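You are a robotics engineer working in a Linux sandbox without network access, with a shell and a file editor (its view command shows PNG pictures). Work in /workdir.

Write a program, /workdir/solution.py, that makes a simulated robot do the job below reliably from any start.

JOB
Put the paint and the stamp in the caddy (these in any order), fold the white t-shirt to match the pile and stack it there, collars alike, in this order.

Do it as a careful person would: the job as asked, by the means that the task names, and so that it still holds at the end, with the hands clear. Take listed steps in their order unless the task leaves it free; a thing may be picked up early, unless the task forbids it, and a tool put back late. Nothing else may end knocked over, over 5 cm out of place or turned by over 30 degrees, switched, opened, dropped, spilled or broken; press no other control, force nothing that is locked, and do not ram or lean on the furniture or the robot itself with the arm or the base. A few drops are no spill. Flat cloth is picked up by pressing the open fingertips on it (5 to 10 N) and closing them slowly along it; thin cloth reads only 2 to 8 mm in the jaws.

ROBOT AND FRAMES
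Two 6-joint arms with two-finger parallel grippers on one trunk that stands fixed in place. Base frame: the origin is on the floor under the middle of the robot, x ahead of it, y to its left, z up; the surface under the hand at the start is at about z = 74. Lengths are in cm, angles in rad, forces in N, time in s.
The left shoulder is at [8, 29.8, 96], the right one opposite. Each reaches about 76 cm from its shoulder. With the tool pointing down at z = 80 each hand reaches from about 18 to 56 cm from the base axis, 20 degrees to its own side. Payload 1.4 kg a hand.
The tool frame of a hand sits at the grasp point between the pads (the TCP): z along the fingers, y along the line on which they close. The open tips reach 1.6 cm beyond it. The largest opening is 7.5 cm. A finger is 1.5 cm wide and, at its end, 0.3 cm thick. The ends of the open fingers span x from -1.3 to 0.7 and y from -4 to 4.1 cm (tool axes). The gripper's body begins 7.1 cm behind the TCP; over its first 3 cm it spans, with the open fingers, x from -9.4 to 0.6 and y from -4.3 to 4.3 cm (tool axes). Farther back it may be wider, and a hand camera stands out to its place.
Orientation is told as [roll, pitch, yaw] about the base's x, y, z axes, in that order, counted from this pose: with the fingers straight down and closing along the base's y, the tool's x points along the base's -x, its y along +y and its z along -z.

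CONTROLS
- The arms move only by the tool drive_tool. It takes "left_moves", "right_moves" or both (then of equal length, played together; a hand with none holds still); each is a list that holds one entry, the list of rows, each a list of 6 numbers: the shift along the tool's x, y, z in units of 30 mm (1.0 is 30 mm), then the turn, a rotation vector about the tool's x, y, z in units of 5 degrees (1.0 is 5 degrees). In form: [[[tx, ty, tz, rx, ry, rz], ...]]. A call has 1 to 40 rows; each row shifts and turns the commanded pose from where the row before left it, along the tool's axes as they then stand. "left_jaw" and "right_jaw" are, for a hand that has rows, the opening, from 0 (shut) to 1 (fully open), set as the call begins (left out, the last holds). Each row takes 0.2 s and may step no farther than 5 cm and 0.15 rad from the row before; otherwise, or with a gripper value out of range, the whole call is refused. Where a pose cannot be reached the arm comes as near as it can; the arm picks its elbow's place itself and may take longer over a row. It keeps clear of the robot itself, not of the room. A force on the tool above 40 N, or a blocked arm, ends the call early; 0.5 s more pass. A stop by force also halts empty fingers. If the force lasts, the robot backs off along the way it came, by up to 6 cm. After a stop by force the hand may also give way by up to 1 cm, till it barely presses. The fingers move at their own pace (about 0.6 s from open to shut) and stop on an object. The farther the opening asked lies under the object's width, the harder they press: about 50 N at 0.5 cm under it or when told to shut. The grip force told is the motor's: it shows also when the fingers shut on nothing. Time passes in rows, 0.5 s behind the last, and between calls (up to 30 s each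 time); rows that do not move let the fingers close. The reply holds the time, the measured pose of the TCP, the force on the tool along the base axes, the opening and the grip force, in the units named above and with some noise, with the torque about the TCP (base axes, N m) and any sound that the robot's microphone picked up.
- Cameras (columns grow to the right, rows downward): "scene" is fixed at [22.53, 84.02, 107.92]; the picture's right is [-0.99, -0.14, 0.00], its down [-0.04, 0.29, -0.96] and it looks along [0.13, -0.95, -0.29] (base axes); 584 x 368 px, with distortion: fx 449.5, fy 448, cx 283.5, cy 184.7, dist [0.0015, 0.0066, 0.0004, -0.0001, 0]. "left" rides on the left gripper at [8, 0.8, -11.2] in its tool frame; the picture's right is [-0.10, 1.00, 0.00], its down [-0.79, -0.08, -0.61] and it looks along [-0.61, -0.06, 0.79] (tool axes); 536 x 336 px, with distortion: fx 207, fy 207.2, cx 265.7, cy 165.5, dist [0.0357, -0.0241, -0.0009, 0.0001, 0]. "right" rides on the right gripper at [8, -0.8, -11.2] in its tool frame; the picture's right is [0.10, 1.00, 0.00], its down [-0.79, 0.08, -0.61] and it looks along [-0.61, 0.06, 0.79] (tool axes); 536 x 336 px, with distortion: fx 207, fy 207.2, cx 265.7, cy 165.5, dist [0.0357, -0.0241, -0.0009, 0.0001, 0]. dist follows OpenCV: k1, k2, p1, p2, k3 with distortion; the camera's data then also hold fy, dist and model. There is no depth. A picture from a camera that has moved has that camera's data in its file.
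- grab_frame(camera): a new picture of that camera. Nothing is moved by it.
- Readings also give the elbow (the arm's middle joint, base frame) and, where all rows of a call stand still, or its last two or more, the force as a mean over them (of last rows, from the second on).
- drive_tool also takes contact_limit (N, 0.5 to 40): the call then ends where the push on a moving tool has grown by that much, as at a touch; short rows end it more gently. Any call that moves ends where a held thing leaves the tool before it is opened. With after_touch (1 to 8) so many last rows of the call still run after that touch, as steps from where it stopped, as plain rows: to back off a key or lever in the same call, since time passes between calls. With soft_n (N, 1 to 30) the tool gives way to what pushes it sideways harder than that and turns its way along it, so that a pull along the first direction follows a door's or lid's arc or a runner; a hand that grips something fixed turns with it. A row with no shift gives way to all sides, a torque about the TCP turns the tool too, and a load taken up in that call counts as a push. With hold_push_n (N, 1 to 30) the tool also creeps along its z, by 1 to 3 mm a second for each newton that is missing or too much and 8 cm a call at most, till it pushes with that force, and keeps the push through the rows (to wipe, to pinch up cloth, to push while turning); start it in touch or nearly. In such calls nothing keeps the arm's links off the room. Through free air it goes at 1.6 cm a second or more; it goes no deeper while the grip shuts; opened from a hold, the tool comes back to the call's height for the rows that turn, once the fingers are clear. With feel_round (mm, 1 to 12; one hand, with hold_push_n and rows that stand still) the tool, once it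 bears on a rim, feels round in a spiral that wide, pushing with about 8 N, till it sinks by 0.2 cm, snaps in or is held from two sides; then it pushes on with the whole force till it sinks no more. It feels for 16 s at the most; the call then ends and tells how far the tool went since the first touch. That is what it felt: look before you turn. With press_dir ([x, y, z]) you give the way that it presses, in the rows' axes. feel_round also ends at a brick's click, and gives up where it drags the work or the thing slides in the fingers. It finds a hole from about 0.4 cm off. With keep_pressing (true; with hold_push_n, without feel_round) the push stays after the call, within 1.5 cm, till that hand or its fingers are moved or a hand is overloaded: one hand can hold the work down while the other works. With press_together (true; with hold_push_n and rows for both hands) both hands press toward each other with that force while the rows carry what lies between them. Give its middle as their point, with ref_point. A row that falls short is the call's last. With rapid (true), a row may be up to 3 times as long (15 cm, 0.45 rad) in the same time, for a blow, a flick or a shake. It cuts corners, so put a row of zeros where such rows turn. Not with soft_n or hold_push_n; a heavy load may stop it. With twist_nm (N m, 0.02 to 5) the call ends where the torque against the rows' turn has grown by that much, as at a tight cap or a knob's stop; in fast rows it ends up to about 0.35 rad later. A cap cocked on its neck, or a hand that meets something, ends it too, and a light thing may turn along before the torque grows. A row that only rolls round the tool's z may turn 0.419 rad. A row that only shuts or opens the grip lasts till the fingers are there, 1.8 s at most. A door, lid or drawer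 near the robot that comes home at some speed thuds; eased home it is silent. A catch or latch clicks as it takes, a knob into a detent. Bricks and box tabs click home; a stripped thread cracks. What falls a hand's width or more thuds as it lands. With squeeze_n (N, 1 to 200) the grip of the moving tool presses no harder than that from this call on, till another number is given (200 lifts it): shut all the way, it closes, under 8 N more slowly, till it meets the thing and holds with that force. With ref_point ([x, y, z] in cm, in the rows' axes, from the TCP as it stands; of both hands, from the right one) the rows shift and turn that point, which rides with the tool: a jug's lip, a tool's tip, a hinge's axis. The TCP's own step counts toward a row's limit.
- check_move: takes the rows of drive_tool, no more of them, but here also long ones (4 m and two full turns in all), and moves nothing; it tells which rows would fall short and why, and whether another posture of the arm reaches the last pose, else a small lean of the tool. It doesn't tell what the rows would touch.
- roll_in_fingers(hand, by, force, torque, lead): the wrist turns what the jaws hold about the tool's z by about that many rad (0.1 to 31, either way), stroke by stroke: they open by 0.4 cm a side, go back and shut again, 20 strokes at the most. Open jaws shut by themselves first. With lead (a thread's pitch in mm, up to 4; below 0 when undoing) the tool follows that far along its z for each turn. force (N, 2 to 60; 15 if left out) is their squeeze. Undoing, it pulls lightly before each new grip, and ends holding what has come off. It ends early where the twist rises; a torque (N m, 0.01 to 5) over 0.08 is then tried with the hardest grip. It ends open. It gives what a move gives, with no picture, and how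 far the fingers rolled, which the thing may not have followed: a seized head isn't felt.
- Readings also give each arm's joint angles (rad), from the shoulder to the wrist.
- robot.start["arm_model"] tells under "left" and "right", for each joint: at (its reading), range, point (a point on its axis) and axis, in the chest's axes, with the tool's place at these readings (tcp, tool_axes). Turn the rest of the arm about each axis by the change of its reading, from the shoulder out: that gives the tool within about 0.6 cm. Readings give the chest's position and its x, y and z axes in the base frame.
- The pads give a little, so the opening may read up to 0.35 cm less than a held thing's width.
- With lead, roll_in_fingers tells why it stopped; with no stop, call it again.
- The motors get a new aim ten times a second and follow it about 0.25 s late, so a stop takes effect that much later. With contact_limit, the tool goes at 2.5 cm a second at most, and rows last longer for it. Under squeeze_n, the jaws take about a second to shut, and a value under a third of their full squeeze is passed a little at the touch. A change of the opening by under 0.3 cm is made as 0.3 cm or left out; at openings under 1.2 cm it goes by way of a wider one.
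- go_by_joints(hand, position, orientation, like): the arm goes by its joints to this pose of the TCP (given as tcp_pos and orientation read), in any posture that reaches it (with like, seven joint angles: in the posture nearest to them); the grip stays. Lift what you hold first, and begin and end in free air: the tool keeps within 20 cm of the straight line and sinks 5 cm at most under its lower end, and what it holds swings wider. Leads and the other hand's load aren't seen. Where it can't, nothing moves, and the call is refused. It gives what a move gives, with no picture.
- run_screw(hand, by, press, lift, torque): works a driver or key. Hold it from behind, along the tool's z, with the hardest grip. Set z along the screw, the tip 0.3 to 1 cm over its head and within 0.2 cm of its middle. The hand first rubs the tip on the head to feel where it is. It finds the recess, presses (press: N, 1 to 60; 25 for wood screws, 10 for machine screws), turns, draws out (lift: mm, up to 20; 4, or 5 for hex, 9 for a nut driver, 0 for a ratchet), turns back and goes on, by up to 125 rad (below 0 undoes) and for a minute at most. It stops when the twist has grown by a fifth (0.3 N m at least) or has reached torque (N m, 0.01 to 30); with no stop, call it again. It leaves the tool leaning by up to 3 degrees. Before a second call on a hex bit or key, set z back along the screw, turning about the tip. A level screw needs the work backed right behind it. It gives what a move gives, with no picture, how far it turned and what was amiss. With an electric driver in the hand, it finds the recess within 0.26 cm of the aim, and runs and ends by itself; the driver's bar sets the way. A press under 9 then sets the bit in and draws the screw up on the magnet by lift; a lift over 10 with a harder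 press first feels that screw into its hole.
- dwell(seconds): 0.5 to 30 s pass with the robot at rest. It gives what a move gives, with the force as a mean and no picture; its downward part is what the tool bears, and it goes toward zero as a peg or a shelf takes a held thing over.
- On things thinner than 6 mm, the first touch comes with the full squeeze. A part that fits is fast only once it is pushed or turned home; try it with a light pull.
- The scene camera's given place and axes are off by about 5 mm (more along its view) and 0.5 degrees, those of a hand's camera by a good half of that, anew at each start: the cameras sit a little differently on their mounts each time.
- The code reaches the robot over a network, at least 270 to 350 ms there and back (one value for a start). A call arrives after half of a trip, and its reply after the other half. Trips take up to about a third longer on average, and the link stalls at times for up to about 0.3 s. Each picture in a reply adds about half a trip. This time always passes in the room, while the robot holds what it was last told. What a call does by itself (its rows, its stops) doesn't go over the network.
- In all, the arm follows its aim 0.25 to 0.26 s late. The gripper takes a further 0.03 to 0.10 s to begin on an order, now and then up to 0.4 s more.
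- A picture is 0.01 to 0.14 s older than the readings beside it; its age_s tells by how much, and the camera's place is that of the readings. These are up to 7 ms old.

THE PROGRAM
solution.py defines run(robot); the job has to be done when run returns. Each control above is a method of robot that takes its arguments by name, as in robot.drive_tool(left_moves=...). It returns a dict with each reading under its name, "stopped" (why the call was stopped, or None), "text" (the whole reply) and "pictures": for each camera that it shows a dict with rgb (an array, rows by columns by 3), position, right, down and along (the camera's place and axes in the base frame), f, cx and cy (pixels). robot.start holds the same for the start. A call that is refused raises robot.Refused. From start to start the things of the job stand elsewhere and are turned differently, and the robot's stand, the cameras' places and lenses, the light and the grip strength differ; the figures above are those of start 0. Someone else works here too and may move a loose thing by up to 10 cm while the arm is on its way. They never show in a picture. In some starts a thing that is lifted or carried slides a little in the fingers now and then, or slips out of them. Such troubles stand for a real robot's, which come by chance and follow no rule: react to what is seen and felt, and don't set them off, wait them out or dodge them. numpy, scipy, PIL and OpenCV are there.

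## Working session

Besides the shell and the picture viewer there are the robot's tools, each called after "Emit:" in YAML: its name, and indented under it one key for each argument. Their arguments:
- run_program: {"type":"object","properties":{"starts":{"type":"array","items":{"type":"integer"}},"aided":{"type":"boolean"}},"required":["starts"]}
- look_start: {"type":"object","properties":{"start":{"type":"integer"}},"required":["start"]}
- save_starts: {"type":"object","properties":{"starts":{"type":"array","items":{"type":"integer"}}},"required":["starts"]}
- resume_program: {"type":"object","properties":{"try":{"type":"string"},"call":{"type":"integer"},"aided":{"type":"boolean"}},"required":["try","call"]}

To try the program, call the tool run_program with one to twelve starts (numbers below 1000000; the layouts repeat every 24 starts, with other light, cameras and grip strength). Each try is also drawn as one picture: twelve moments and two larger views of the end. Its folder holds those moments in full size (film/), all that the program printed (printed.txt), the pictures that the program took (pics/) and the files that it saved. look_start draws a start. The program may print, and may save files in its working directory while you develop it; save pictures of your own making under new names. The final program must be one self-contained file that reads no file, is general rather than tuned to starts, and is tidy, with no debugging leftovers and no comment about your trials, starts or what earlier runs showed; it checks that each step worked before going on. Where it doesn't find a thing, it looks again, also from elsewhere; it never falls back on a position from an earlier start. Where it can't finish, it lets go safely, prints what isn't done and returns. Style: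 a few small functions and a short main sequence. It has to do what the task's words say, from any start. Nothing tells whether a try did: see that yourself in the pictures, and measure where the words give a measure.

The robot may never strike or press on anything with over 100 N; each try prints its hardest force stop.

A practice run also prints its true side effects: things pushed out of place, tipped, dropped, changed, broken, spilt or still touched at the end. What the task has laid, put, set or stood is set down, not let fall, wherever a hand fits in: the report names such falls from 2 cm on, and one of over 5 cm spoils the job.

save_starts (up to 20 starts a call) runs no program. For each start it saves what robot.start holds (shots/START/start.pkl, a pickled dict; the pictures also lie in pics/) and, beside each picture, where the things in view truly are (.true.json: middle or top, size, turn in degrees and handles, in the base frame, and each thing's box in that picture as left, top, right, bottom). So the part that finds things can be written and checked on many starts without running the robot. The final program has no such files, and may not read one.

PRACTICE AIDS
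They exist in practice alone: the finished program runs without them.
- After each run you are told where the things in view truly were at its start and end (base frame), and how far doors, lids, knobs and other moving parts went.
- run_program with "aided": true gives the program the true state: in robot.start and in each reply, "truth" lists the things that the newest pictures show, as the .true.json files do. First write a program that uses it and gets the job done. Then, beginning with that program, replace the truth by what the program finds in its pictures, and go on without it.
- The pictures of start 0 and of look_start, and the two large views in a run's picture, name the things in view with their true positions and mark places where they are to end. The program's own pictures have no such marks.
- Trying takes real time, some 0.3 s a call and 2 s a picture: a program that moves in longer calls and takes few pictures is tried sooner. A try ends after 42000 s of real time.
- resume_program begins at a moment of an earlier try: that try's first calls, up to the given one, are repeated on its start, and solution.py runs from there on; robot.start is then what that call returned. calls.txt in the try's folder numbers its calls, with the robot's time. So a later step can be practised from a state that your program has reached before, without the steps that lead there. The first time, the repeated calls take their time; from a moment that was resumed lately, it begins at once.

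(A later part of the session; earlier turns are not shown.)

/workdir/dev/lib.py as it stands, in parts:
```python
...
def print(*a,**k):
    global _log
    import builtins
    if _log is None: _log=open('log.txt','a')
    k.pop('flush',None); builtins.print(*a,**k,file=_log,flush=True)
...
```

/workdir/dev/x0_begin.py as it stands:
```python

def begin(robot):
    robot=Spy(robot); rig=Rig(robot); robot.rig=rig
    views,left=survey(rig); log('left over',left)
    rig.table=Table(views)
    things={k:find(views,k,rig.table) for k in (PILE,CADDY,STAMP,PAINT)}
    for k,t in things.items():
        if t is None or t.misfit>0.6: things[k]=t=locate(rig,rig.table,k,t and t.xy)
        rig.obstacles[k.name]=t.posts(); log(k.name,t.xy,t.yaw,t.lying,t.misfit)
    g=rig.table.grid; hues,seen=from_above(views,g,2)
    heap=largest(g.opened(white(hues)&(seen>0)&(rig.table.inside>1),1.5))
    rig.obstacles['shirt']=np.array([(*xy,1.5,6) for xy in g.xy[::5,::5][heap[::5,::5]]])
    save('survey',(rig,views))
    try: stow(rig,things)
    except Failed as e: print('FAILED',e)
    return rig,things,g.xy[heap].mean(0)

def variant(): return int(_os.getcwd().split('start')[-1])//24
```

View /workdir/dev/v.png

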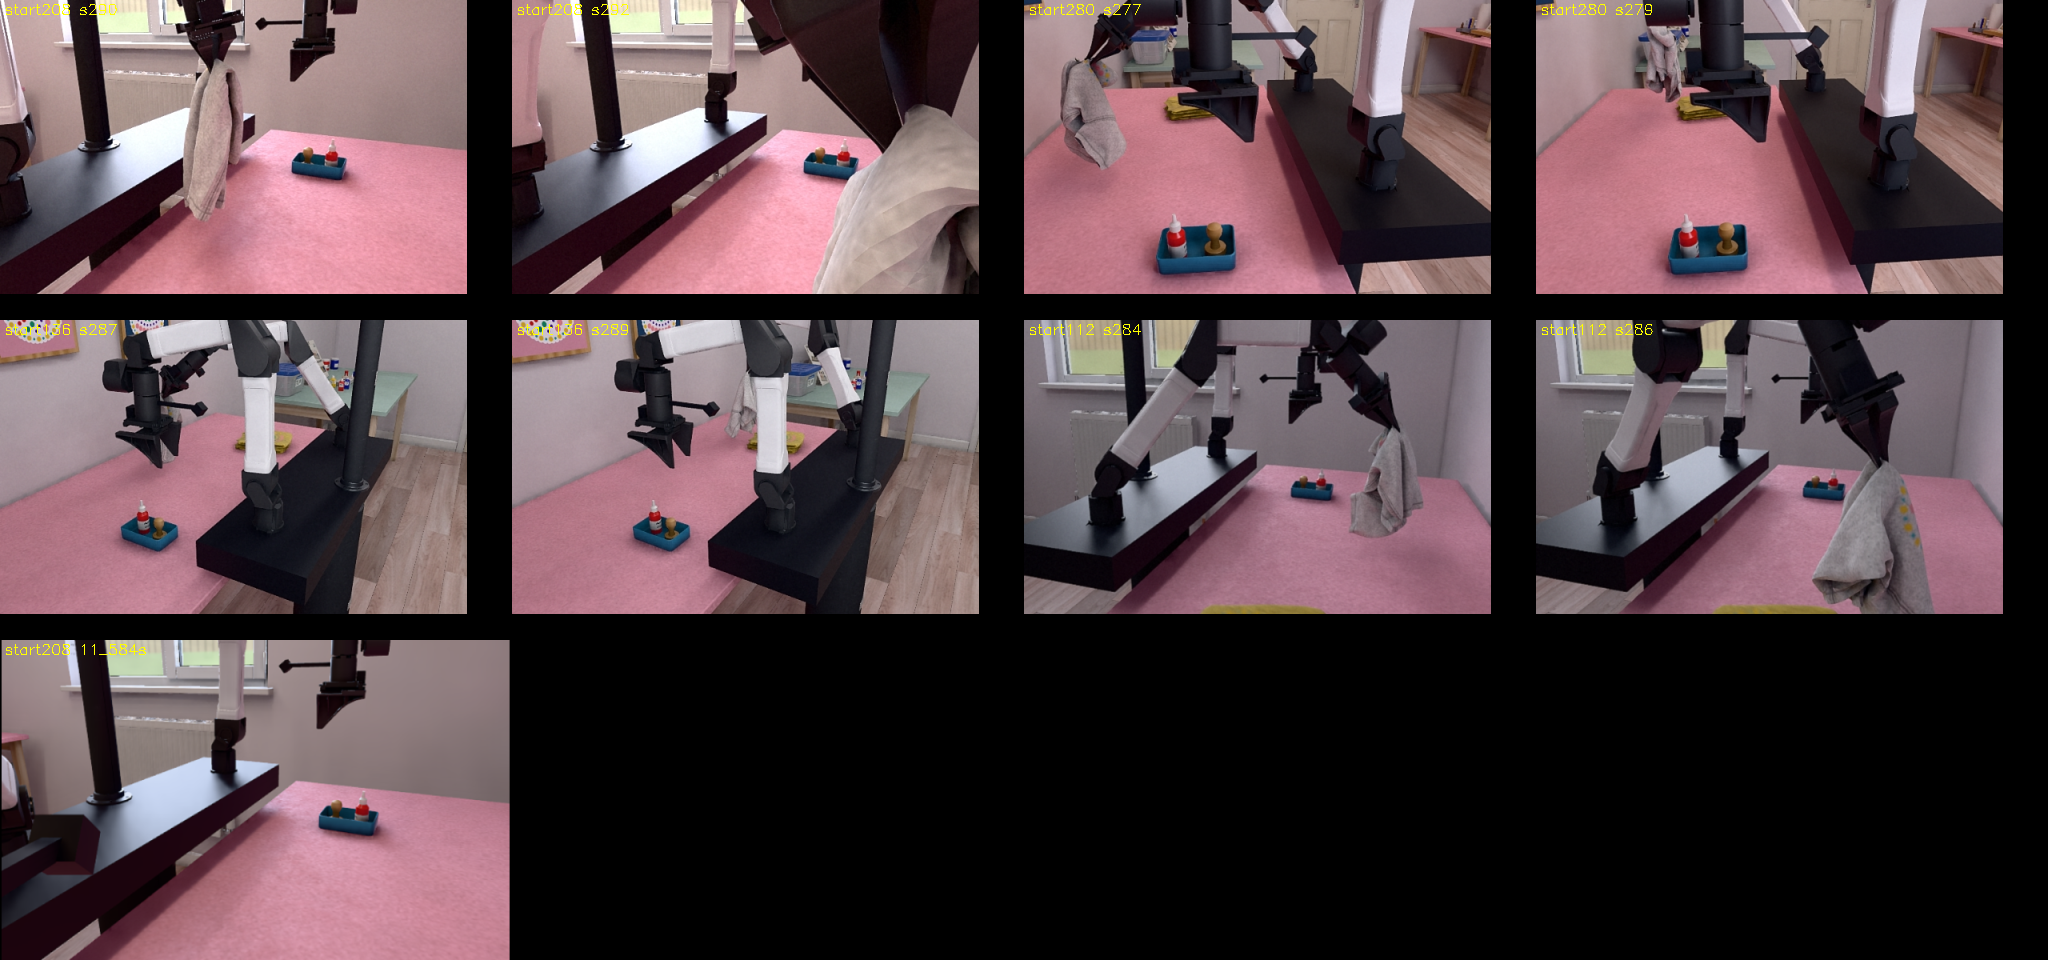

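```bash
cd /workdir; cat > solution.py <<'E'
import time,os
def run(robot):
    t0=time.time()
    for k in range(6): robot.dwell(seconds=3)
    print(os.getcwd(),round(t0%10000),round(time.time()%10000),list(robot.start.keys())[:30])
E
head -5 runs/013_start280/calls.txt; sed -n '176,186p' runs/013_start280/calls.txt | cut -c1-120; grep -n "^#18[01]\|^#17[0-9]" runs/013_start280/log.txt | cut -c1-100
```

```text
1 3.1 s drive_tool
2 4.4 s drive_tool
3 4.7 s grab_frame
4 7.1 s drive_tool
5 7.4 s grab_frame
176 348.0 s drive_tool
177 348.4 s grab_frame
178 351.2 s drive_tool
179 351.6 s grab_frame
180 354.5 s drive_tool
181 354.8 s grab_frame
182 358.2 s drive_tool
183 359.6 s drive_tool
184 362.0 s drive_tool
185 367.8 s drive_tool
186 369.5 s drive_tool
145:#170 t=335.8 w=2379 unfold/see_shirt/travel | l [29.77 34.1  99.7 ] F[0.0, -0.1, -2.5] o3.54 g0.
146:#172 t=339.6 w=2383 unfold/see_shirt/travel | l [51.35 11.95 95.54] F[-1.9, 1.3, -0.6] o7.5 g0.0
147:#174 t=343.8 w=2388 unfold/see_shirt/travel | l [ 30.08  34.31 100.2 ] F[1.9, -0.3, 2.0] o7.5 g0
148:#176 t=348.0 w=2392 unfold/see_shirt/travel | l [47.12 20.13 97.15] F[-1.5, 0.8, -1.3] o7.5 g0.1
149:#178 t=351.2 w=2396 unfold/see_shirt/travel | l [29.64 34.06 99.99] F[1.3, -0.9, 1.6] o7.5 g0.1 
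150:#180 t=354.5 w=2400 unfold/see_shirt/travel | l [29.59 34.12 99.98] F[-0.5, -1.0, -0.1] o7.5 g0.
```

Emit:
resume_program:
  try: "013_start280"
  call: 2
  aided: true

```text
start 280: the program ran to its end; ended at 27 s after 6 calls; force stops 0; side effects: none; picture: runs/014_start280/film.png
truly, at the start (base frame, cm): paint middle [31.9, 19.3, 78.7], turned -107.0 degrees; caddy top [38.0, 33.5, 74.4], turned -90.0 degrees; stamp middle [30.8, 11.3, 77.1], turned -14.0 degrees; white t-shirt middle [39.5, -12.1, 76.2], its own corners (two of the hem, then the upper outer ends) [[34.9, -15.2, 74.3], [39.8, -11.4, 74.2], [43.7, -17.7, 74.1], [33.4, -1.4, 74.1]], the middle of its top edge [43.5, -7.9, 74.2], 22% lying open; caddy middle [38.0, 33.5, 75.7], turned -90.0 degrees
truly, at the end (base frame, cm): paint middle [31.9, 19.3, 78.7], turned -107.0 degrees; caddy top [38.0, 33.5, 74.4], turned -90.0 degrees; stamp middle [30.8, 11.3, 77.1], turned -14.0 degrees; white t-shirt middle [39.5, -12.1, 76.2], its own corners (two of the hem, then the upper outer ends) [[34.9, -15.2, 74.3], [39.8, -11.4, 74.2], [43.7, -17.7, 74.1], [33.4, -1.4, 74.1]], the middle of its top edge [43.5, -7.9, 74.2], 22% lying open; caddy middle [38.0, 33.5, 75.7], turned -90.0 degrees; folded yellow t-shirt middle [42.8, -45.7, 77.1], turned -77.0 degrees; folded yellow t-shirt middle [43.8, -44.5, 75.0], turned -80.0 degrees
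/workdir/runs/014_start280 8143 8161 ['stopped', 'text', 't', 'left_tcp_pos', 'left_orientation', 'left_force', 'left_ft_torque', 'left_opening', 'left_gripper_force', 'left_joint angles', 'left_elbow', 'right_tcp_pos', 'right_orientation', 'right_force', 'right_ft_torque', 'right_opening', 'right_gripper_force', 'right_joint angles', 'right_elbow', "left joints allow a turn about the tool's z of", 'chest position', 'chest axes', 'truth', 'pictures', 'arm_model']
```

Emit:
resume_program:
  try: "013_start232"
  call: 2
  aided: true

```text
start 232: the program ran to its end; ended at 28 s after 6 calls; force stops 0; side effects: none; picture: runs/015_start232/film.png
truly, at the start (base frame, cm): paint middle [31.9, 19.3, 78.7], turned -107.0 degrees; caddy top [38.0, 33.5, 74.4], turned -90.0 degrees; stamp middle [30.8, 11.3, 77.1], turned -14.0 degrees; white t-shirt middle [39.5, -12.1, 76.2], its own corners (two of the hem, then the upper outer ends) [[34.9, -15.2, 74.3], [39.8, -11.4, 74.2], [43.7, -17.7, 74.1], [33.4, -1.4, 74.1]], the middle of its top edge [43.5, -7.9, 74.2], 22% lying open; caddy middle [38.0, 33.5, 75.7], turned -90.0 degrees
truly, at the end (base frame, cm): paint middle [31.9, 19.3, 78.7], turned -107.0 degrees; caddy top [38.0, 33.5, 74.4], turned -90.0 degrees; stamp middle [30.8, 11.3, 77.1], turned -14.0 degrees; white t-shirt middle [39.5, -12.1, 76.2], its own corners (two of the hem, then the upper outer ends) [[34.9, -15.2, 74.3], [39.8, -11.4, 74.2], [43.7, -17.7, 74.1], [33.4, -1.4, 74.1]], the middle of its top edge [43.5, -7.9, 74.2], 22% lying open; caddy middle [38.0, 33.5, 75.7], turned -90.0 degrees; folded yellow t-shirt middle [42.8, -45.7, 77.1], turned -77.0 degrees; folded yellow t-shirt middle [43.8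, -44.5, 75.0], turned -80.0 degrees
/workdir/runs/015_start232 8189 8207 ['stopped', 'text', 't', 'left_tcp_pos', 'left_orientation', 'left_force', 'left_ft_torque', 'left_opening', 'left_gripper_force', 'left_joint angles', 'left_elbow', 'right_tcp_pos', 'right_orientation', 'right_force', 'right_ft_torque', 'right_opening', 'right_gripper_force', 'right_joint angles', 'right_elbow', "left joints allow a turn about the tool's z of", 'chest position', 'chest axes', 'truth', 'pictures', 'arm_model']
```

```bash
cd /workdir/dev; ls -la; wc -l p*.py e6.py devtools.py x0_begin.py; cat build.sh; cat p1_geom.py p2_vision.py
```

```text
total 30676
drwxr-xr-x 3 agent agent    4096 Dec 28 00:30 .
drwxr-xr-x 8 agent agent    4096 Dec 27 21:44 ..
-rw-r--r-- 1 agent agent 1169912 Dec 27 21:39 M0.pkl
-rw-r--r-- 1 agent agent  804408 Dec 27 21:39 M1.pkl
-rw-r--r-- 1 agent agent  709078 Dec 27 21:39 M17.pkl
-rw-r--r-- 1 agent agent  505878 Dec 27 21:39 M18.pkl
-rw-r--r-- 1 agent agent  542806 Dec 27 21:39 M19.pkl
-rw-r--r-- 1 agent agent  616120 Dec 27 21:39 M4.pkl
-rw-r--r-- 1 agent agent    3072 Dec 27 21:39 P0.pkl
-rw-r--r-- 1 agent agent    3072 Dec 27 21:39 P1.pkl
-rw-r--r-- 1 agent agent    3072 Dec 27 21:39 P17.pkl
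-rw-r--r-- 1 agent agent    3072 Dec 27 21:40 P19.pkl
-rw-r--r-- 1 agent agent    3072 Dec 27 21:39 P4.pkl
drwxr-xr-x 2 agent agent    4096 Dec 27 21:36 __pycache__
-rw-r--r-- 1 agent agent    3340 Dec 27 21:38 ba.py
-rw-r--r-- 1 agent agent    2265 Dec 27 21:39 ba2.py
-rw-r--r-- 1 agent agent    2596 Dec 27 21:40 ba3.py
-rw-r--r-- 1 agent agent    3060 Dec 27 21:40 ba4.py
-rw-r--r-- 1 agent agent    1329 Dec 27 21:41 ba5.py
-rwxr-xr-x 1 agent agent     162 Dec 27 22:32 build.sh
-rw-r--r-- 1 agent agent    1572 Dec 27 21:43 col.py
-rw-r--r-- 1 agent agent 1374104 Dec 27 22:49 coll.pkl
-rw-r--r-- 1 agent agent   55408 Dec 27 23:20 core.py
-rw-r--r-- 1 agent agent    1076 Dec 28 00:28 crop.py
-rw-r--r-- 1 agent agent    4953 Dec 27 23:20 devtools.py
-rw-r--r-- 1 agent agent    1351 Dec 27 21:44 e1.py
-rw-r--r-- 1 agent agent     932 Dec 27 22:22 e2.py
-rw-r--r-- 1 agent agent    1714 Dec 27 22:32 e3.py
-rw-r--r-- 1 agent agent    2648 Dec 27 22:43 e4.py
-rw-r--r-- 1 agent agent    3494 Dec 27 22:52 e5.py
-rw-r--r-- 1 agent agent   10051 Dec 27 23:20 e6.py
-rw-r--r-- 1 agent agent    1037 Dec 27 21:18 err.py
-rw-r--r-- 1 agent agent    1583 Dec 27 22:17 lay.py
-rw-r--r-- 1 agent agent   28221 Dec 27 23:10 layouts.pkl
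-rw-r--r-- 1 agent agent    4870 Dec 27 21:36 lib.py
-rw-r--r-- 1 agent agent 3450326 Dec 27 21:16 m0.png
-rw-r--r-- 1 agent agent 3518890 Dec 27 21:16 m1.png
-rw-r--r-- 1 agent agent 3498143 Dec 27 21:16 m2.png
-rw-r--r-- 1 agent agent 3365968 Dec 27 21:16 m3.png
-rw-r--r-- 1 agent agent 3528743 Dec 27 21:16 m4.png
-rw-r--r-- 1 agent agent 3461594 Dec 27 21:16 m5.png
-rwxr-xr-x 1 agent agent     803 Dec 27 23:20 mm.py
-rw-r--r-- 1 agent agent    1044 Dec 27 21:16 mont.py
-rw-r--r-- 1 agent agent    3961 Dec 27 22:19 p1_geom.py
-rw-r--r-- 1 agent agent   11948 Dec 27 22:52 p2_vision.py
-rw-r--r-- 1 agent agent    8977 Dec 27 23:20 p3_rig.py
-rw-r--r-- 1 agent agent    1072 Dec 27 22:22 p4_survey.py
-rw-r--r-- 1 agent agent    7056 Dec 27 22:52 p5_things.py
-rw-r--r-- 1 agent agent    6517 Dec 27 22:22 p6_stow.py
-rw-r--r-- 1 agent agent    7323 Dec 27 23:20 p7_cloth.py
-rw-r--r-- 1 agent agent    2760 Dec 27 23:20 p8_plan.py
-rw-r--r-- 1 agent agent     564 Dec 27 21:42 plank.py
-rwxr-xr-x 1 agent agent     139 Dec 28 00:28 seq.sh
-rw-r--r-- 1 agent agent     784 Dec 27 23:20 t1.py
-rw-r--r-- 1 agent agent     566 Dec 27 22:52 t2.py
-rw-r--r-- 1 agent agent    1113 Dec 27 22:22 t3.py
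-rw-r--r-- 1 agent agent    1928 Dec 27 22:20 t4.py
-rw-r--r-- 1 agent agent     649 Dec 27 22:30 t5.py
-rw-r--r-- 1 agent agent     961 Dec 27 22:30 t6.py
-rw-r--r-- 1 agent agent     278 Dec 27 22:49 t7.py
-rw-r--r-- 1 agent agent    1792 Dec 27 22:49 t8.py
-rw-r--r-- 1 agent agent    1046 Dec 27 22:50 t9.py
-rw-r--r-- 1 agent agent     633 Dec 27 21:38 tex.py
-rw-r--r-- 1 agent agent 2670836 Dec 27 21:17 top.png
-rw-r--r-- 1 agent agent    1251 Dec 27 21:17 top.py
-rw-r--r-- 1 agent agent       5 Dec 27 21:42 true_poses.pkl
-rw-r--r-- 1 agent agent 1816340 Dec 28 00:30 v.png
-rw-r--r-- 1 agent agent     841 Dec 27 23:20 x0_begin.py
  112 p1_geom.py
  243 p2_vision.py
  183 p3_rig.py
   28 p4_survey.py
  139 p5_things.py
  136 p6_stow.py
  152 p7_cloth.py
   58 p8_plan.py
   11 plank.py
  156 e6.py
   90 devtools.py
   19 x0_begin.py
 1327 total
#!/bin/bash
cd /workdir/dev; cat p[0-9]*.py devtools.py x0_begin.py > core.py; cat core.py ${1:-/dev/null} > ../solution.py; python3 -m py_compile ../solution.py
"""Put the paint and the stamp in the caddy, then fold the white t-shirt and stack it on the pile.

Lengths are in cm.  "World" poses lie in a frame that is calibrated on the grain of the table;
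"read" poses are those that the robot reports and is steered by.
"""
import cv2
import numpy as np
from scipy import ndimage
from scipy.optimize import least_squares, minimize
from scipy.spatial import cKDTree
from scipy.spatial.transform import Rotation

HANDS = ("left", "right")
TABLE = 74.0
UP = np.array([0.0, 0.0, 1.0])


class Failed(Exception):
    """A step that could not be done."""


# ---------------------------------------------------------------- geometry and the arms

BASE = {"left": np.array([6.0, 30.0, 96.0]), "right": np.array([6.0, -30.0, 96.0])}
UPPER, FORE, WRIST, KINK = 26.4, 25.22, 7.39, 0.2403
TOOL = np.array([4.39, 0.0, 16.65])
DOWN = np.diag([-1.0, 1.0, -1.0])
TIP = 1.6


def other(hand):
    return HANDS[hand == "left"]


def unit(v):
    return np.asarray(v, float) / (np.linalg.norm(v) + 1e-12)


def way(angle):
    return np.array([np.cos(angle), np.sin(angle)])


def heading(v):
    return float(np.arctan2(v[1], v[0]))


def perp(v):
    return np.array([-v[1], v[0]])


def wrap(angle):
    return (angle + np.pi) % (2 * np.pi) - np.pi


def at(xy, height):
    return np.array([xy[0], xy[1], TABLE + height])


def turn(vector):
    return cv2.Rodrigues(np.asarray(vector, float))[0]


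def azimuth(hand, p):
    return heading(np.asarray(p)[:2] - BASE[hand][:2])


def attitude(yaw, tilt=0.0, toward=None):
    """Tool axes: fingers down and turned by yaw, their tips swung by tilt toward a heading."""
    axis = -perp(way(yaw if toward is None else toward))
    return turn(np.r_[axis, 0] * tilt) @ turn(UP * yaw) @ DOWN


def joints(hand, p, R):
    """The joint angles of a pose, and how far inside their ranges they lie."""
    w = p - R @ TOOL - BASE[hand]
    swing = heading(w)
    M = turn(-UP * swing) @ R
    side, pitch = np.arcsin(np.clip(M[1, 2], -1, 1)), np.arctan2(M[0, 2], -M[2, 2])
    r, h = np.hypot(w[0], w[1]) - 2 - WRIST * np.sin(pitch), w[2] + WRIST * np.cos(pitch)
    span = np.hypot(r, h)
    bend = np.arccos(np.clip((span ** 2 - UPPER ** 2 - FORE ** 2) / (2 * UPPER * FORE), -1, 1))
    lift = np.arctan2(r, h) - np.arctan2(FORE * np.sin(bend), UPPER + FORE * np.cos(bend))
    nod = np.pi - pitch - lift - bend - KINK
    roll = heading(np.array([-np.cos(pitch), 0, -np.sin(pitch)]) @ M)
    room = min((UPPER + FORE - span) / 12, lift + 1.536, 2.059 - lift, 2.6 - bend,
               1.536 - abs(nod), 1.536 - abs(side), 2.059 - abs(roll))
    return np.array([swing, lift, bend, nod, side, roll]), room


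def chain(hand, q):
    """Shoulder, elbow, wrist, hand and TCP of an arm, and the tool's axes."""
    swing, lift, bend, nod, side, roll = q
    pitch = np.pi - nod - lift - bend - KINK
    steps = [(2, np.pi / 2), (UPPER, lift), (FORE, lift + bend), (WRIST, np.pi - pitch)]
    Z = turn(UP * swing)
    points = BASE[hand] + np.cumsum([[n * np.sin(a), 0, n * np.cos(a)] for n, a in steps], 0) @ Z.T
    R = Z @ turn([0, -pitch, 0]) @ turn([side, 0, 0]) @ turn([0, 0, roll]) @ DOWN
    return np.vstack([points, points[-1] + R @ TOOL]), R


# Expected sizes of an arm's errors: joint offsets, sag, shift of its base, camera mount.
ERROR_SIZE = np.array([.015, .01, .01, .06, .06, .06] + [.015, .015, .015, .01] + [2.5, 2.5, 1.]
                      + [.005] * 3 + [.25] * 3)


def corrected(hand, pose, error, q=None):
    """Where a read pose truly lies, given the arm's errors."""
    q = joints(hand, *pose)[0] if q is None else q
    fore, pitch = np.sin(q[1] + q[2]), np.sin(q[1] + q[2] + q[3] + KINK)
    sag = error[6:10] * [np.sin(q[1]) + 0.6 * fore, fore, pitch, np.sin(q[5])]
    (read, read_axes), (true, true_axes) = chain(hand, q), chain(hand, q + error[:6] + np.r_[0, sag, 0])
    return pose[0] + true[-1] - read[-1] + error[10:13], true_axes @ read_axes.T @ pose[1]


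# ---------------------------------------------------------------- pictures

class View:
    """A picture of a hand camera, with the readings of both arms when it was taken."""

    def __init__(self, rig, hand, picture):
        self.rig, self.hand, self.lens = rig, hand, picture
        self.read = {h: rig.read(h) for h in HANDS}
        self.opening = rig.opening(hand)
        axes = np.column_stack([picture[k] for k in ("right", "down", "along")])
        p, R = self.read[hand]
        self.mount = R.T @ (picture["position"] - p), R.T @ axes
        self.q = joints(hand, p, R)[0]
        rgb = np.asarray(picture["rgb"], np.float32) + 4
        self.shade = np.log(rgb.mean(2))
        self.rgb = cv2.GaussianBlur(rgb, (0, 0), 0.8)
        self.clear = self.unhidden()
        self.known_hues = None

    def camera(self, error=None):
        error = self.rig.error[self.hand] if error is None else error
        p, R = corrected(self.hand, self.read[self.hand], error, self.q)
        return p + R @ (self.mount[0] + error[16:]), R @ turn(error[13:16]) @ self.mount[1]

    def pixels(self, points, camera=None, kind=np.float32):
        """Columns and rows at which points appear; far outside the picture if they don't."""
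        p, R = camera or self.camera()
        c = (points - p) @ R
        x, y = (c[..., i] / np.maximum(c[..., 2], 1e-3) for i in (0, 1))
        k1, k2, p1, p2, k3 = self.lens["dist"]
        r2 = np.minimum(x * x + y * y, 3.0)
        bulge = 1 + r2 * (k1 + r2 * (k2 + r2 * k3))
        u = self.lens["f"] * (x * bulge + 2 * p1 * x * y + p2 * (r2 + 2 * x * x)) + self.lens["cx"]
        v = self.lens["fy"] * (y * bulge + 2 * p2 * x * y + p1 * (r2 + 2 * y * y)) + self.lens["cy"]
        return [np.clip(np.where(c[..., 2] > 0.5, w, -999), -999, 1999).astype(kind) for w in (u, v)]

    def unhidden(self):
        """The pixels that show neither this hand's gripper, nor either arm, nor their shelf."""
        clear = np.ones(self.shade.shape, np.uint8)
        half = self.opening / 2
        solids = [[(x, s * (half + y), z) for x, y, z in
                   [(1, -.3, 2), (-1.6, -.3, 2), (1, .7, 2), (-1.6, .7, 2), (1.2, -.3, -7.5), (1.2, 3.6, -6.4),
                    (-9.6, -.3, -6.4), (-9.6, 3.6, -6.4)]] for s in (-1, 1)]
        solids.append([(x, y, z) for x in (1.2, -9.6) for y in (-5.4, 5.4) for z in (-6.6, -14)])
        for solid in solids:
            outline = np.column_stack(self.pixels(np.array(solid), self.mount))
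            cv2.fillConvexPoly(clear, cv2.convexHull(outline.astype(np.int32)), 0)
        camera = self.camera()
        shelf = np.stack(np.meshgrid(np.linspace(-10, 16.3, 14), np.linspace(-44, 44, 45), [79.5, 86]), -1)
        outline = np.column_stack(self.pixels(shelf.reshape(-1, 3), camera))
        outline = outline[(np.abs(outline - [268, 168]) < [480, 400]).all(1)]
        if len(outline) > 2:
            cv2.fillConvexPoly(clear, cv2.convexHull(outline.astype(np.int32)), 0)
        for hand in HANDS:
            links, R = chain(hand, joints(hand, *self.read[hand])[0])
            links = np.vstack([BASE[hand] - 10 * UP, links[:-1], links[-1] - R @ [3, 0, 4]])
            links = links[:3] if hand == self.hand else links
            for ball in np.linspace(links[:-1], links[1:], 8).reshape(-1, 3):
                depth = (ball - camera[0]) @ camera[1][:, 2]
                if depth > 7:
                    u, v = self.pixels(ball, camera)
                    stretch = np.linalg.norm(ball - camera[0]) / depth
                    cv2.circle(clear, (int(u), int(v)), int(6.5 * self.lens["f"] * min(stretch, 2) / depth), 0, -1)
        return cv2.erode(clear, np.ones((7, 7), np.uint8), borderValue=0)

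    def hues(self, cast=None):
        """Log red/green, log blue/green and log brightness, all counted from the table's."""
        if cast is None and self.known_hues is not None:
            return self.known_hues
        red, green, blue = np.log(self.rgb).transpose(2, 0, 1)
        hues = np.dstack([red - green, blue - green, np.log(self.rgb.max(2))])
        hues[..., :2] -= self.rig.cast[self.hand] if cast is None else cast
        table = hues[(np.abs(hues[..., :2]).max(-1) < 0.06) & (hues[..., 2] > 4.3), 2]
        hues[..., 2] -= np.median(table) if len(table) > 2000 else 5.2
        self.known_hues = hues if cast is None else None
        return hues

    def sample(self, image, points, camera=None):
        return cv2.remap(image.astype(np.float32), *self.pixels(points, camera), cv2.INTER_LINEAR)


def bare(hues):
    red, blue, light = np.moveaxis(hues, -1, 0)
    return (red > -0.13) & (red < 0.3) & (abs(blue - 0.33 * red) < 0.075) & (light > -1.2)


def white(hues):
    red, blue, light = np.moveaxis(hues, -1, 0)
    return (red < -0.17) & (red > -0.55) & (abs(blue + 0.09) < 0.12) & (light > -1.1)


def yellow(hues):
    red, blue, light = np.moveaxis(hues, -1, 0)
    return (blue < -0.45) & (red < -0.28 - 0.2 * blue) & (light > -1.6)


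def teal(hues):
    red, blue, light = np.moveaxis(hues, -1, 0)
    return (red < -0.75) & (blue > -0.1) & (light > -1.8)


def scarlet(hues):
    red, blue, light = np.moveaxis(hues, -1, 0)
    return (red > 0.5) & (blue < 0.55) & (light > -0.7)


def wooden(hues):
    red, blue, light = np.moveaxis(hues, -1, 0)
    return (blue < -0.24) & (red > -0.28 - 0.2 * blue) & (red < 0.45) & (light > -1.1)


def colour_cast(views):
    """The table's hue in a camera: the reddest of the commonest hues."""
    hues = np.vstack([v.hues(cast=0.0)[(v.clear > 0) & (v.rgb.max(2) > 66)] for v in views])
    edges = np.arange(-0.8, 1.2, 0.02)
    count = ndimage.gaussian_filter(np.histogram2d(hues[:, 0], hues[:, 1], (edges, edges))[0], 1)
    peaks = np.argwhere((count == ndimage.maximum_filter(count, 7)) & (count > 0.15 * count.max()))
    return edges[peaks[np.argmax(peaks.sum(1))]] + 0.01


class Grid:
    """A raster on the table: rows run along x, columns along y."""

    def __init__(self, low, high, cell):
        self.low, self.cell = np.asarray(low, float), cell
        axes = [np.arange(a, b, cell) for a, b in zip(low, high)]
        self.xy = np.stack(np.meshgrid(*axes, indexing="ij"), -1)

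    def points(self, height=0.0):
        return np.dstack([self.xy, np.full(self.xy.shape[:2], TABLE + height)])

    def place(self, index):
        return self.low + np.asarray(index) * self.cell

    def value(self, image, xy):
        index = np.moveaxis((np.asarray(xy, float) - self.low) / self.cell, -1, 0)
        flat = ndimage.map_coordinates(image.astype(np.float32), index.reshape(2, -1), order=1)
        return flat.reshape(index.shape[1:])

    def disc(self, radius):
        size = 2 * int(round(radius / self.cell)) + 1
        return cv2.getStructuringElement(cv2.MORPH_ELLIPSE, (size, size))

    def opened(self, mask, radius):
        return cv2.morphologyEx(mask.astype(np.uint8), cv2.MORPH_OPEN, self.disc(radius)) > 0

    def closed(self, mask, radius):
        return cv2.morphologyEx(mask.astype(np.uint8), cv2.MORPH_CLOSE, self.disc(radius)) > 0

    def distance(self, mask):
        """Distance to the outline of a mask: negative inside it."""
        return (ndimage.distance_transform_edt(~mask) - ndimage.distance_transform_edt(mask)) * self.cell


def largest(mask):
    labels, count = ndimage.label(mask)
    return labels == 1 + np.argmax(np.bincount(labels.ravel())[1:]) if count else mask


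def from_above(views, grid, height):
    """The hues on a level plane, each from the view that shows it best, and how well (0: not at all)."""
    points = grid.points(height)
    best, hues = np.zeros(points.shape[:2], np.float32), np.zeros(points.shape, np.float32)
    for view in views:
        camera = view.camera()
        ray = points - camera[0]
        worth = (view.sample(view.clear, points, camera) > 0.99) * ray[..., 2] ** 2 / (ray ** 2).sum(-1) ** 1.5
        seen = view.sample(view.hues(), points, camera)
        better = (worth > best) & (seen[..., 2] > -1.8)
        hues[better], best[better] = seen[better], worth[better]
    return hues, best


# ---------------------------------------------------------------- calibration on the table's grain

def grain(view, grid):
    """The table's fine grain as a view shows it from above, and where it does."""
    points, camera = grid.points(), view.camera()
    usable = cv2.erode((bare(view.hues()) & (view.clear > 0)).astype(np.uint8), np.ones((5, 5), np.uint8))
    steep = np.linalg.norm(points - camera[0], axis=-1) < 2.2 * (camera[0][2] - TABLE)
    mask = ((view.sample(usable, points, camera) > 0.99) & steep).astype(np.float32)

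    def mean(image, sigma):
        return cv2.GaussianBlur(image * mask, (0, 0), sigma) / (cv2.GaussianBlur(mask, (0, 0), sigma) + 1e-3)

    shade = view.sample(view.shade, points, camera)
    fine = cv2.GaussianBlur((shade - mean(shade, 3)) * mask, (0, 0), 0.7)
    return fine / (np.sqrt(mean(fine ** 2, 6)) + 1e-3) * mask, cv2.blur(mask, (25, 25))


def matches(first, second, search):
    """Raster places of patches of grain in one view, and where they lie in another."""
    (a, a_cover), (b, b_cover), half = first, second, 12
    found = []
    for i, j in np.argwhere((a_cover[::16, ::16] > 0.95) & (b_cover[::16, ::16] > 0.7)) * 16:
        reach = half + search
        if min(i, j, a.shape[0] - 1 - i, a.shape[1] - 1 - j) < reach:
            continue
        fit = cv2.matchTemplate(b[i - reach:i + reach + 1, j - reach:j + reach + 1],
                                a[i - half:i + half + 1, j - half:j + half + 1], cv2.TM_CCORR)
        r, c = np.unravel_index(np.argmax(fit), fit.shape)
        if 0 < min(r, c) and max(r, c) < 2 * search and fit[r, c] > 0.3 * (2 * half + 1) ** 2:
            peak = [(up - down) / (2 * (2 * fit[r, c] - up - down))
                    for down, up in (fit[[r - 1, r + 1], c], fit[r, [c - 1, c + 1]])]
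            found.append([i, j, i + r - search + peak[0], j + c - search + peak[1]])
    found = np.array(found).reshape(-1, 4)
    if len(found) < 9:
        return found[:0]
    agreed = cv2.findHomography(found[:, :2], found[:, 2:], cv2.RANSAC, 1.2)[1].ravel() > 0
    return found[agreed] if agreed.sum() >= 9 else found[:0]


def calibrate(rig, views, search):
    """Fit the errors of both arms so that all views agree on the grain; return what is left over."""
    grid = Grid((-5, -90), (95, 70), 0.25)
    grains, cameras = [grain(v, grid) for v in views], [v.camera() for v in views]
    pairs, rays = [], []
    for i in range(len(views)):
        for j in range(i):
            found = matches(grains[i], grains[j], int(search / grid.cell))
            for match in found[::max(1, len(found) // 12)]:
                pairs.append((i, j))
                rays.append([(at(grid.place(index), 0) - cameras[k][0]) @ cameras[k][1]
                             for k, index in ((i, match[:2]), (j, match[2:]))])
    pairs, rays = np.array(pairs).reshape(-1, 2), np.array(rays)
    sides = np.array([HANDS.index(v.hand) for v in views])
    if len(pairs) < 100 or np.count_nonzero(sides[pairs[:, 0]] != sides[pairs[:, 1]]) < 20:
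        return np.inf

    def misfit(x):
        errors = dict(zip(HANDS, x.reshape(2, -1) * ERROR_SIZE))
        p, R = map(np.array, zip(*[v.camera(errors[v.hand]) for v in views]))
        d = np.einsum("nkij,nkj->nki", R[pairs], rays)
        spots = p[pairs][..., :2] + d[..., :2] * ((TABLE - p[pairs][..., 2]) / d[..., 2])[..., None]
        rest = [corrected(h, (BASE[h] + [35, 0, -12], DOWN), errors[h])[0] - BASE[h] - [35, 0, -12] for h in HANDS]
        return np.r_[(spots[:, 0] - spots[:, 1]).ravel() / 0.5, x, np.ravel(rest) / 0.5]

    x = np.concatenate([rig.error[h] / ERROR_SIZE for h in HANDS])
    fit = least_squares(misfit, x, loss="soft_l1", max_nfev=15)
    rig.error = dict(zip(HANDS, fit.x.reshape(2, -1) * ERROR_SIZE))
    return 0.5 * np.median(np.linalg.norm(fit.fun[:2 * len(pairs)].reshape(-1, 2), axis=1))
```

```bash
cd /workdir/dev; cat p3_rig.py p4_survey.py
```

```text
# ---------------------------------------------------------------- moving

# Balls that cover a shut gripper, its camera and the wrist: x, y, z in the tool's axes, and radius.
GRIPPER = np.array([(x, side * y, z, r) for side in (-1, 1) for x, y, z, r in
                    [(-0.3, 0.1, 0.9, 0.7), (-1.4, 0.3, -1.4, 1.6), (-3.5, 0.7, -3.6, 2.2), (-0.8, 0.7, -4.2, 1.8),
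                     (-6.8, 1.2, -6.5, 2.8), (-1.5, 1.2, -6.8, 2.6)]]
                   + [(-4.4, 0, -10.5, 5.6), (8, 0, -11.6, 3.3), (-4.4, 0, -17, 4.5)])


class Rig:
    """The robot, steered by world poses: pairs of a TCP and the tool's axes."""

    def __init__(self, robot):
        self.robot, self.now = robot, robot.start
        self.error = {h: np.zeros(len(ERROR_SIZE)) for h in HANDS}
        self.cast = {h: np.zeros(2) for h in HANDS}
        self.aim = {h: self.read(h) for h in HANDS}
        self.obstacles = {}

    def read(self, hand):
        R = Rotation.from_euler("xyz", self.now[hand + "_orientation"]).as_matrix() @ DOWN
        return np.array(self.now[hand + "_tcp_pos"], float), R

    def pose(self, hand):
        return corrected(hand, self.read(hand), self.error[hand])

    def opening(self, hand):
        return self.now[hand + "_opening"]

    def as_read(self, hand, pose):
        p, R = pose
        for _ in range(3):
            q, Q = corrected(hand, (p, R), self.error[hand])
            p, R = p + pose[0] - q, pose[1] @ Q.T @ R
        return p, R

    def room(self, hand, pose, opening=4.5):
        """Above zero where the arm can take a pose, clear of its shelf, the table and the things on it."""
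        p, R = corrected(hand, pose, self.error[hand])
        room = joints(hand, 2 * pose[0] - p, pose[1] @ R.T @ pose[1])[1]
        balls = pose[0] + (GRIPPER[:, :3] + np.sign(GRIPPER[:, :3]) * [0, opening / 2, 0]) @ pose[1].T
        x, y, z = balls.T
        gaps = np.minimum(np.linalg.norm(np.maximum([x - 16.5, abs(y) - 44, z - 86], 0), axis=0),
                          np.where(GRIPPER[:, 2] < -4, z - TABLE, np.inf))
        for posts in self.obstacles.values():
            aside = np.linalg.norm(balls[:, None, :2] - posts[:, :2], axis=-1) - posts[:, 2]
            gaps = np.minimum(gaps, np.hypot(np.maximum(aside, 0), np.maximum(z[:, None] - TABLE - posts[:, 3], 0)).min(1))
        return min(room, (gaps - GRIPPER[:, 3]).min() / 10)

    def look(self, hand):
        return View(self, hand, self.robot.grab_frame(camera=hand)["pictures"][hand])

    def drive(self, paths, jaws=None, pressing=False, **options):
        """Play lists of read poses, one row for each; tell whether they ran to their end."""
        count = max(map(len, paths.values()))
        options.update({h + "_jaw": float(np.clip(width / 7.5, 0, 1)) for h, width in (jaws or {}).items()})
        for first in range(0, count, 40):
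            for hand, path in paths.items():
                rows = []
                for k in range(first, min(first + 40, count)):
                    (p, R), (q, Q) = self.aim[hand], path[min(k, len(path) - 1)]
                    spin = Rotation.from_matrix(R.T @ Q).as_rotvec(degrees=True)
                    rows.append(np.r_[R.T @ (q - p) / 3, spin / 5].tolist())
                    self.aim[hand] = q, Q
                options[hand + "_moves"] = [rows]
            self.now = self.robot.drive_tool(**options)
            whole = not self.now["stopped"] and "out of reach" not in self.now["text"]
            for hand in paths:
                if not whole or "hold_push_n" in options:
                    self.aim[hand] = self.read(hand)
                elif not pressing:
                    self.aim[hand] = between(self.aim[hand], self.read(hand), 0.4)
            if not whole:
                return False
        return True

    def move(self, goals, step=3.0, swing=0.12, hold=0, **options):
        """Take hands in step through their lists of world poses, along straight lines."""
        legs = {h: [self.aim[h]] + [self.as_read(h, pose) for pose in poses] for h, poses in goals.items()}
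        paths = {h: [] for h in goals}
        for k in range(min(map(len, legs.values())) - 1):
            rows = max(rows_for(leg[k], leg[k + 1], step, swing) for leg in legs.values())
            for hand, leg in legs.items():
                paths[hand] += [between(leg[k], leg[k + 1], (i + 1) / rows) for i in range(rows)]
        return self.drive({h: path + path[-1:] * hold for h, path in paths.items()}, **options)

    def travel(self, goals, height=13.0, **options):
        """Take empty hands to world poses by their joints, over whatever stands on the table."""
        paths = {}
        for hand, goal in goals.items():
            stops = [self.aim[hand], self.as_read(hand, goal)]
            for end, where in ((stops[0], 1), (stops[-1], -1)):
                if end[0][2] < TABLE + height and np.linalg.norm((stops[0][0] - stops[-1][0])[:2]) > 3:
                    stops.insert(where, raised(hand, end, TABLE + height))
            paths[hand] = sum((by_joints(hand, a, b) for a, b in zip(stops, stops[1:])), [])
        if len(paths) == 2:
            orders = [paths] + [{h: paths[h], other(h): [self.aim[other(h)]] * len(paths[h]) + paths[other(h)]} for h in HANDS]
            paths = max(orders, key=lambda order: min(5.0, *[apart({h: path[min(k, len(path) - 1)] for h, path in order.items()})
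                                                             for k in range(max(map(len, order.values())))]))
        return self.drive(paths, **options)

    def settle(self, goals, within=0.25):
        """Make up for what friction holds the hands back by."""
        for _ in range(2):
            off = {h: [goal] for h, goal in goals.items() if np.linalg.norm(self.pose(h)[0] - goal[0]) > within}
            if not off:
                return
            self.aim.update({h: self.read(h) for h in off})
            self.move(off)

    def grip(self, jaws, rows=3, **options):
        return self.drive({h: [self.aim[h]] * rows for h in jaws}, jaws, pressing=True, **options)


def apart(poses):
    """The gap between the two arms."""
    balls = []
    for hand, (p, R) in poses.items():
        links = chain(hand, joints(hand, p, R)[0])[0]
        arm = np.column_stack([np.linspace(links[:2], links[1:3], 5).reshape(-1, 3), np.full(10, 4.0)])
        balls.append(np.vstack([arm, np.column_stack([p + GRIPPER[:, :3] @ R.T, GRIPPER[:, 3]])]))
    a, b = balls
    return (np.linalg.norm(a[:, None, :3] - b[:, :3], axis=-1) - a[:, 3:] - b[:, 3]).min()


def between(a, b, share):
    spin = Rotation.from_matrix(a[1].T @ b[1]).as_rotvec()
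    return a[0] + share * (b[0] - a[0]), a[1] @ turn(share * spin)


def rows_for(a, b, step, swing):
    angle = Rotation.from_matrix(a[1].T @ b[1]).magnitude()
    return max(1, int(np.ceil(max(np.linalg.norm(b[0] - a[0]) / step, angle / swing))))


def raised(hand, pose, z):
    """A pose straight above another, leaning outward as far as the arm needs for it."""
    p = np.array([*pose[0][:2], z])
    axis = np.r_[-perp(way(azimuth(hand, p))), 0]
    poses = [(p, turn(axis * lean) @ pose[1]) for lean in np.arange(0, 0.9, 0.05)]
    return next((pose for pose in poses if joints(hand, *pose)[1] > 0.03), poses[-1])


def by_joints(hand, a, b):
    """Rows from one pose to another along which the joints turn evenly."""
    qa, qb = joints(hand, *a)[0], joints(hand, *b)[0]
    if rows_for(a, b, 20, 0.5) == 1:
        rows = rows_for(a, b, 4, 0.14)
        return [between(a, b, (i + 1) / rows) for i in range(rows)]
    for rows in range(rows_for(a, b, 4.5, 0.14), 200):
        path = [a] + [(p[-1], R) for p, R in (chain(hand, q) for q in np.linspace(qa, qb, rows + 1)[1:-1])] + [b]
        path = [(np.array([*p[:2], max(p[2], min(a[0][2], b[0][2]))]), R) for p, R in path]
        if all(rows_for(s, t, 4.8, 0.145) == 1 for s, t in zip(path, path[1:])):
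            return path[1:]
    raise Failed("no way for the arm")


def outlook(hand, swing, radius, height, yaw=0.0, tilt=0.0):
    """A pose given round an arm's base, in degrees that count toward the robot's middle."""
    swing, yaw = np.radians([swing, swing + yaw]) * (1 if hand == "right" else -1)
    return at(BASE[hand][:2] + radius * way(swing), height), attitude(yaw, np.radians(tilt), swing)


def vantage(rig, hand, xy, distance=32.0, twist=0.0):
    """The pose from which a hand's camera looks most steeply down on a place, or None."""
    bearing = azimuth(hand, xy)
    for tilt in np.arange(-0.3, 1.0, 0.08):
        for share in (1.0, 0.85):
            R = attitude(bearing + twist, tilt, bearing)
            p = at(xy, 0) - R @ (distance * share * np.array([-0.29, 0, 0.96]) + [8, 0, -11.2])
            if p[2] > TABLE + 12.5 and rig.room(hand, (p, R), 7.5) > 0.04:
                return p, R
    return None


def nearer(xy):
    return "left" if xy[1] > 0 else "right"


def parked(hand):
    return outlook(hand, -10 if hand == "left" else -35, 24, 26)


# ---------------------------------------------------------------- the first look round

TOUR = [(-10, 30, 27, 0, 0), (5, 44, 19, -55, 3), (20, 57, 17, 0, 30), (30, 45, 15, 65, 5),
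        (35, 30, 27, 0, 0), (52, 50, 15, -30, 12), (55, 36, 25, -65, 0), (45, 33, 16, 20, -15)]
WIDE_TOUR = [(-30, 43, 20, 50, 2), (-45, 30, 27, 0, 0), (-80, 34, 25, 0, 0)]


def tour(rig):
    """Pictures of the whole table, from both hands."""
    views = []
    rig.travel({h: parked(h) for h in HANDS}, jaws={h: 7.5 for h in HANDS})
    for hand in HANDS:
        for stop in TOUR[::-1] + WIDE_TOUR if hand == "right" else TOUR:
            rig.travel({hand: outlook(hand, *stop)})
            views.append(rig.look(hand))
        rig.travel({hand: parked(hand)})
    return views


def survey(rig):
    """Look the table over and calibrate both arms on these pictures."""
    views = tour(rig)
    rig.cast = {h: colour_cast([v for v in views if v.hand == h]) for h in HANDS}
    for search in (5.5, 2.5):
        left_over = calibrate(rig, views, search)
    return views, left_over
```

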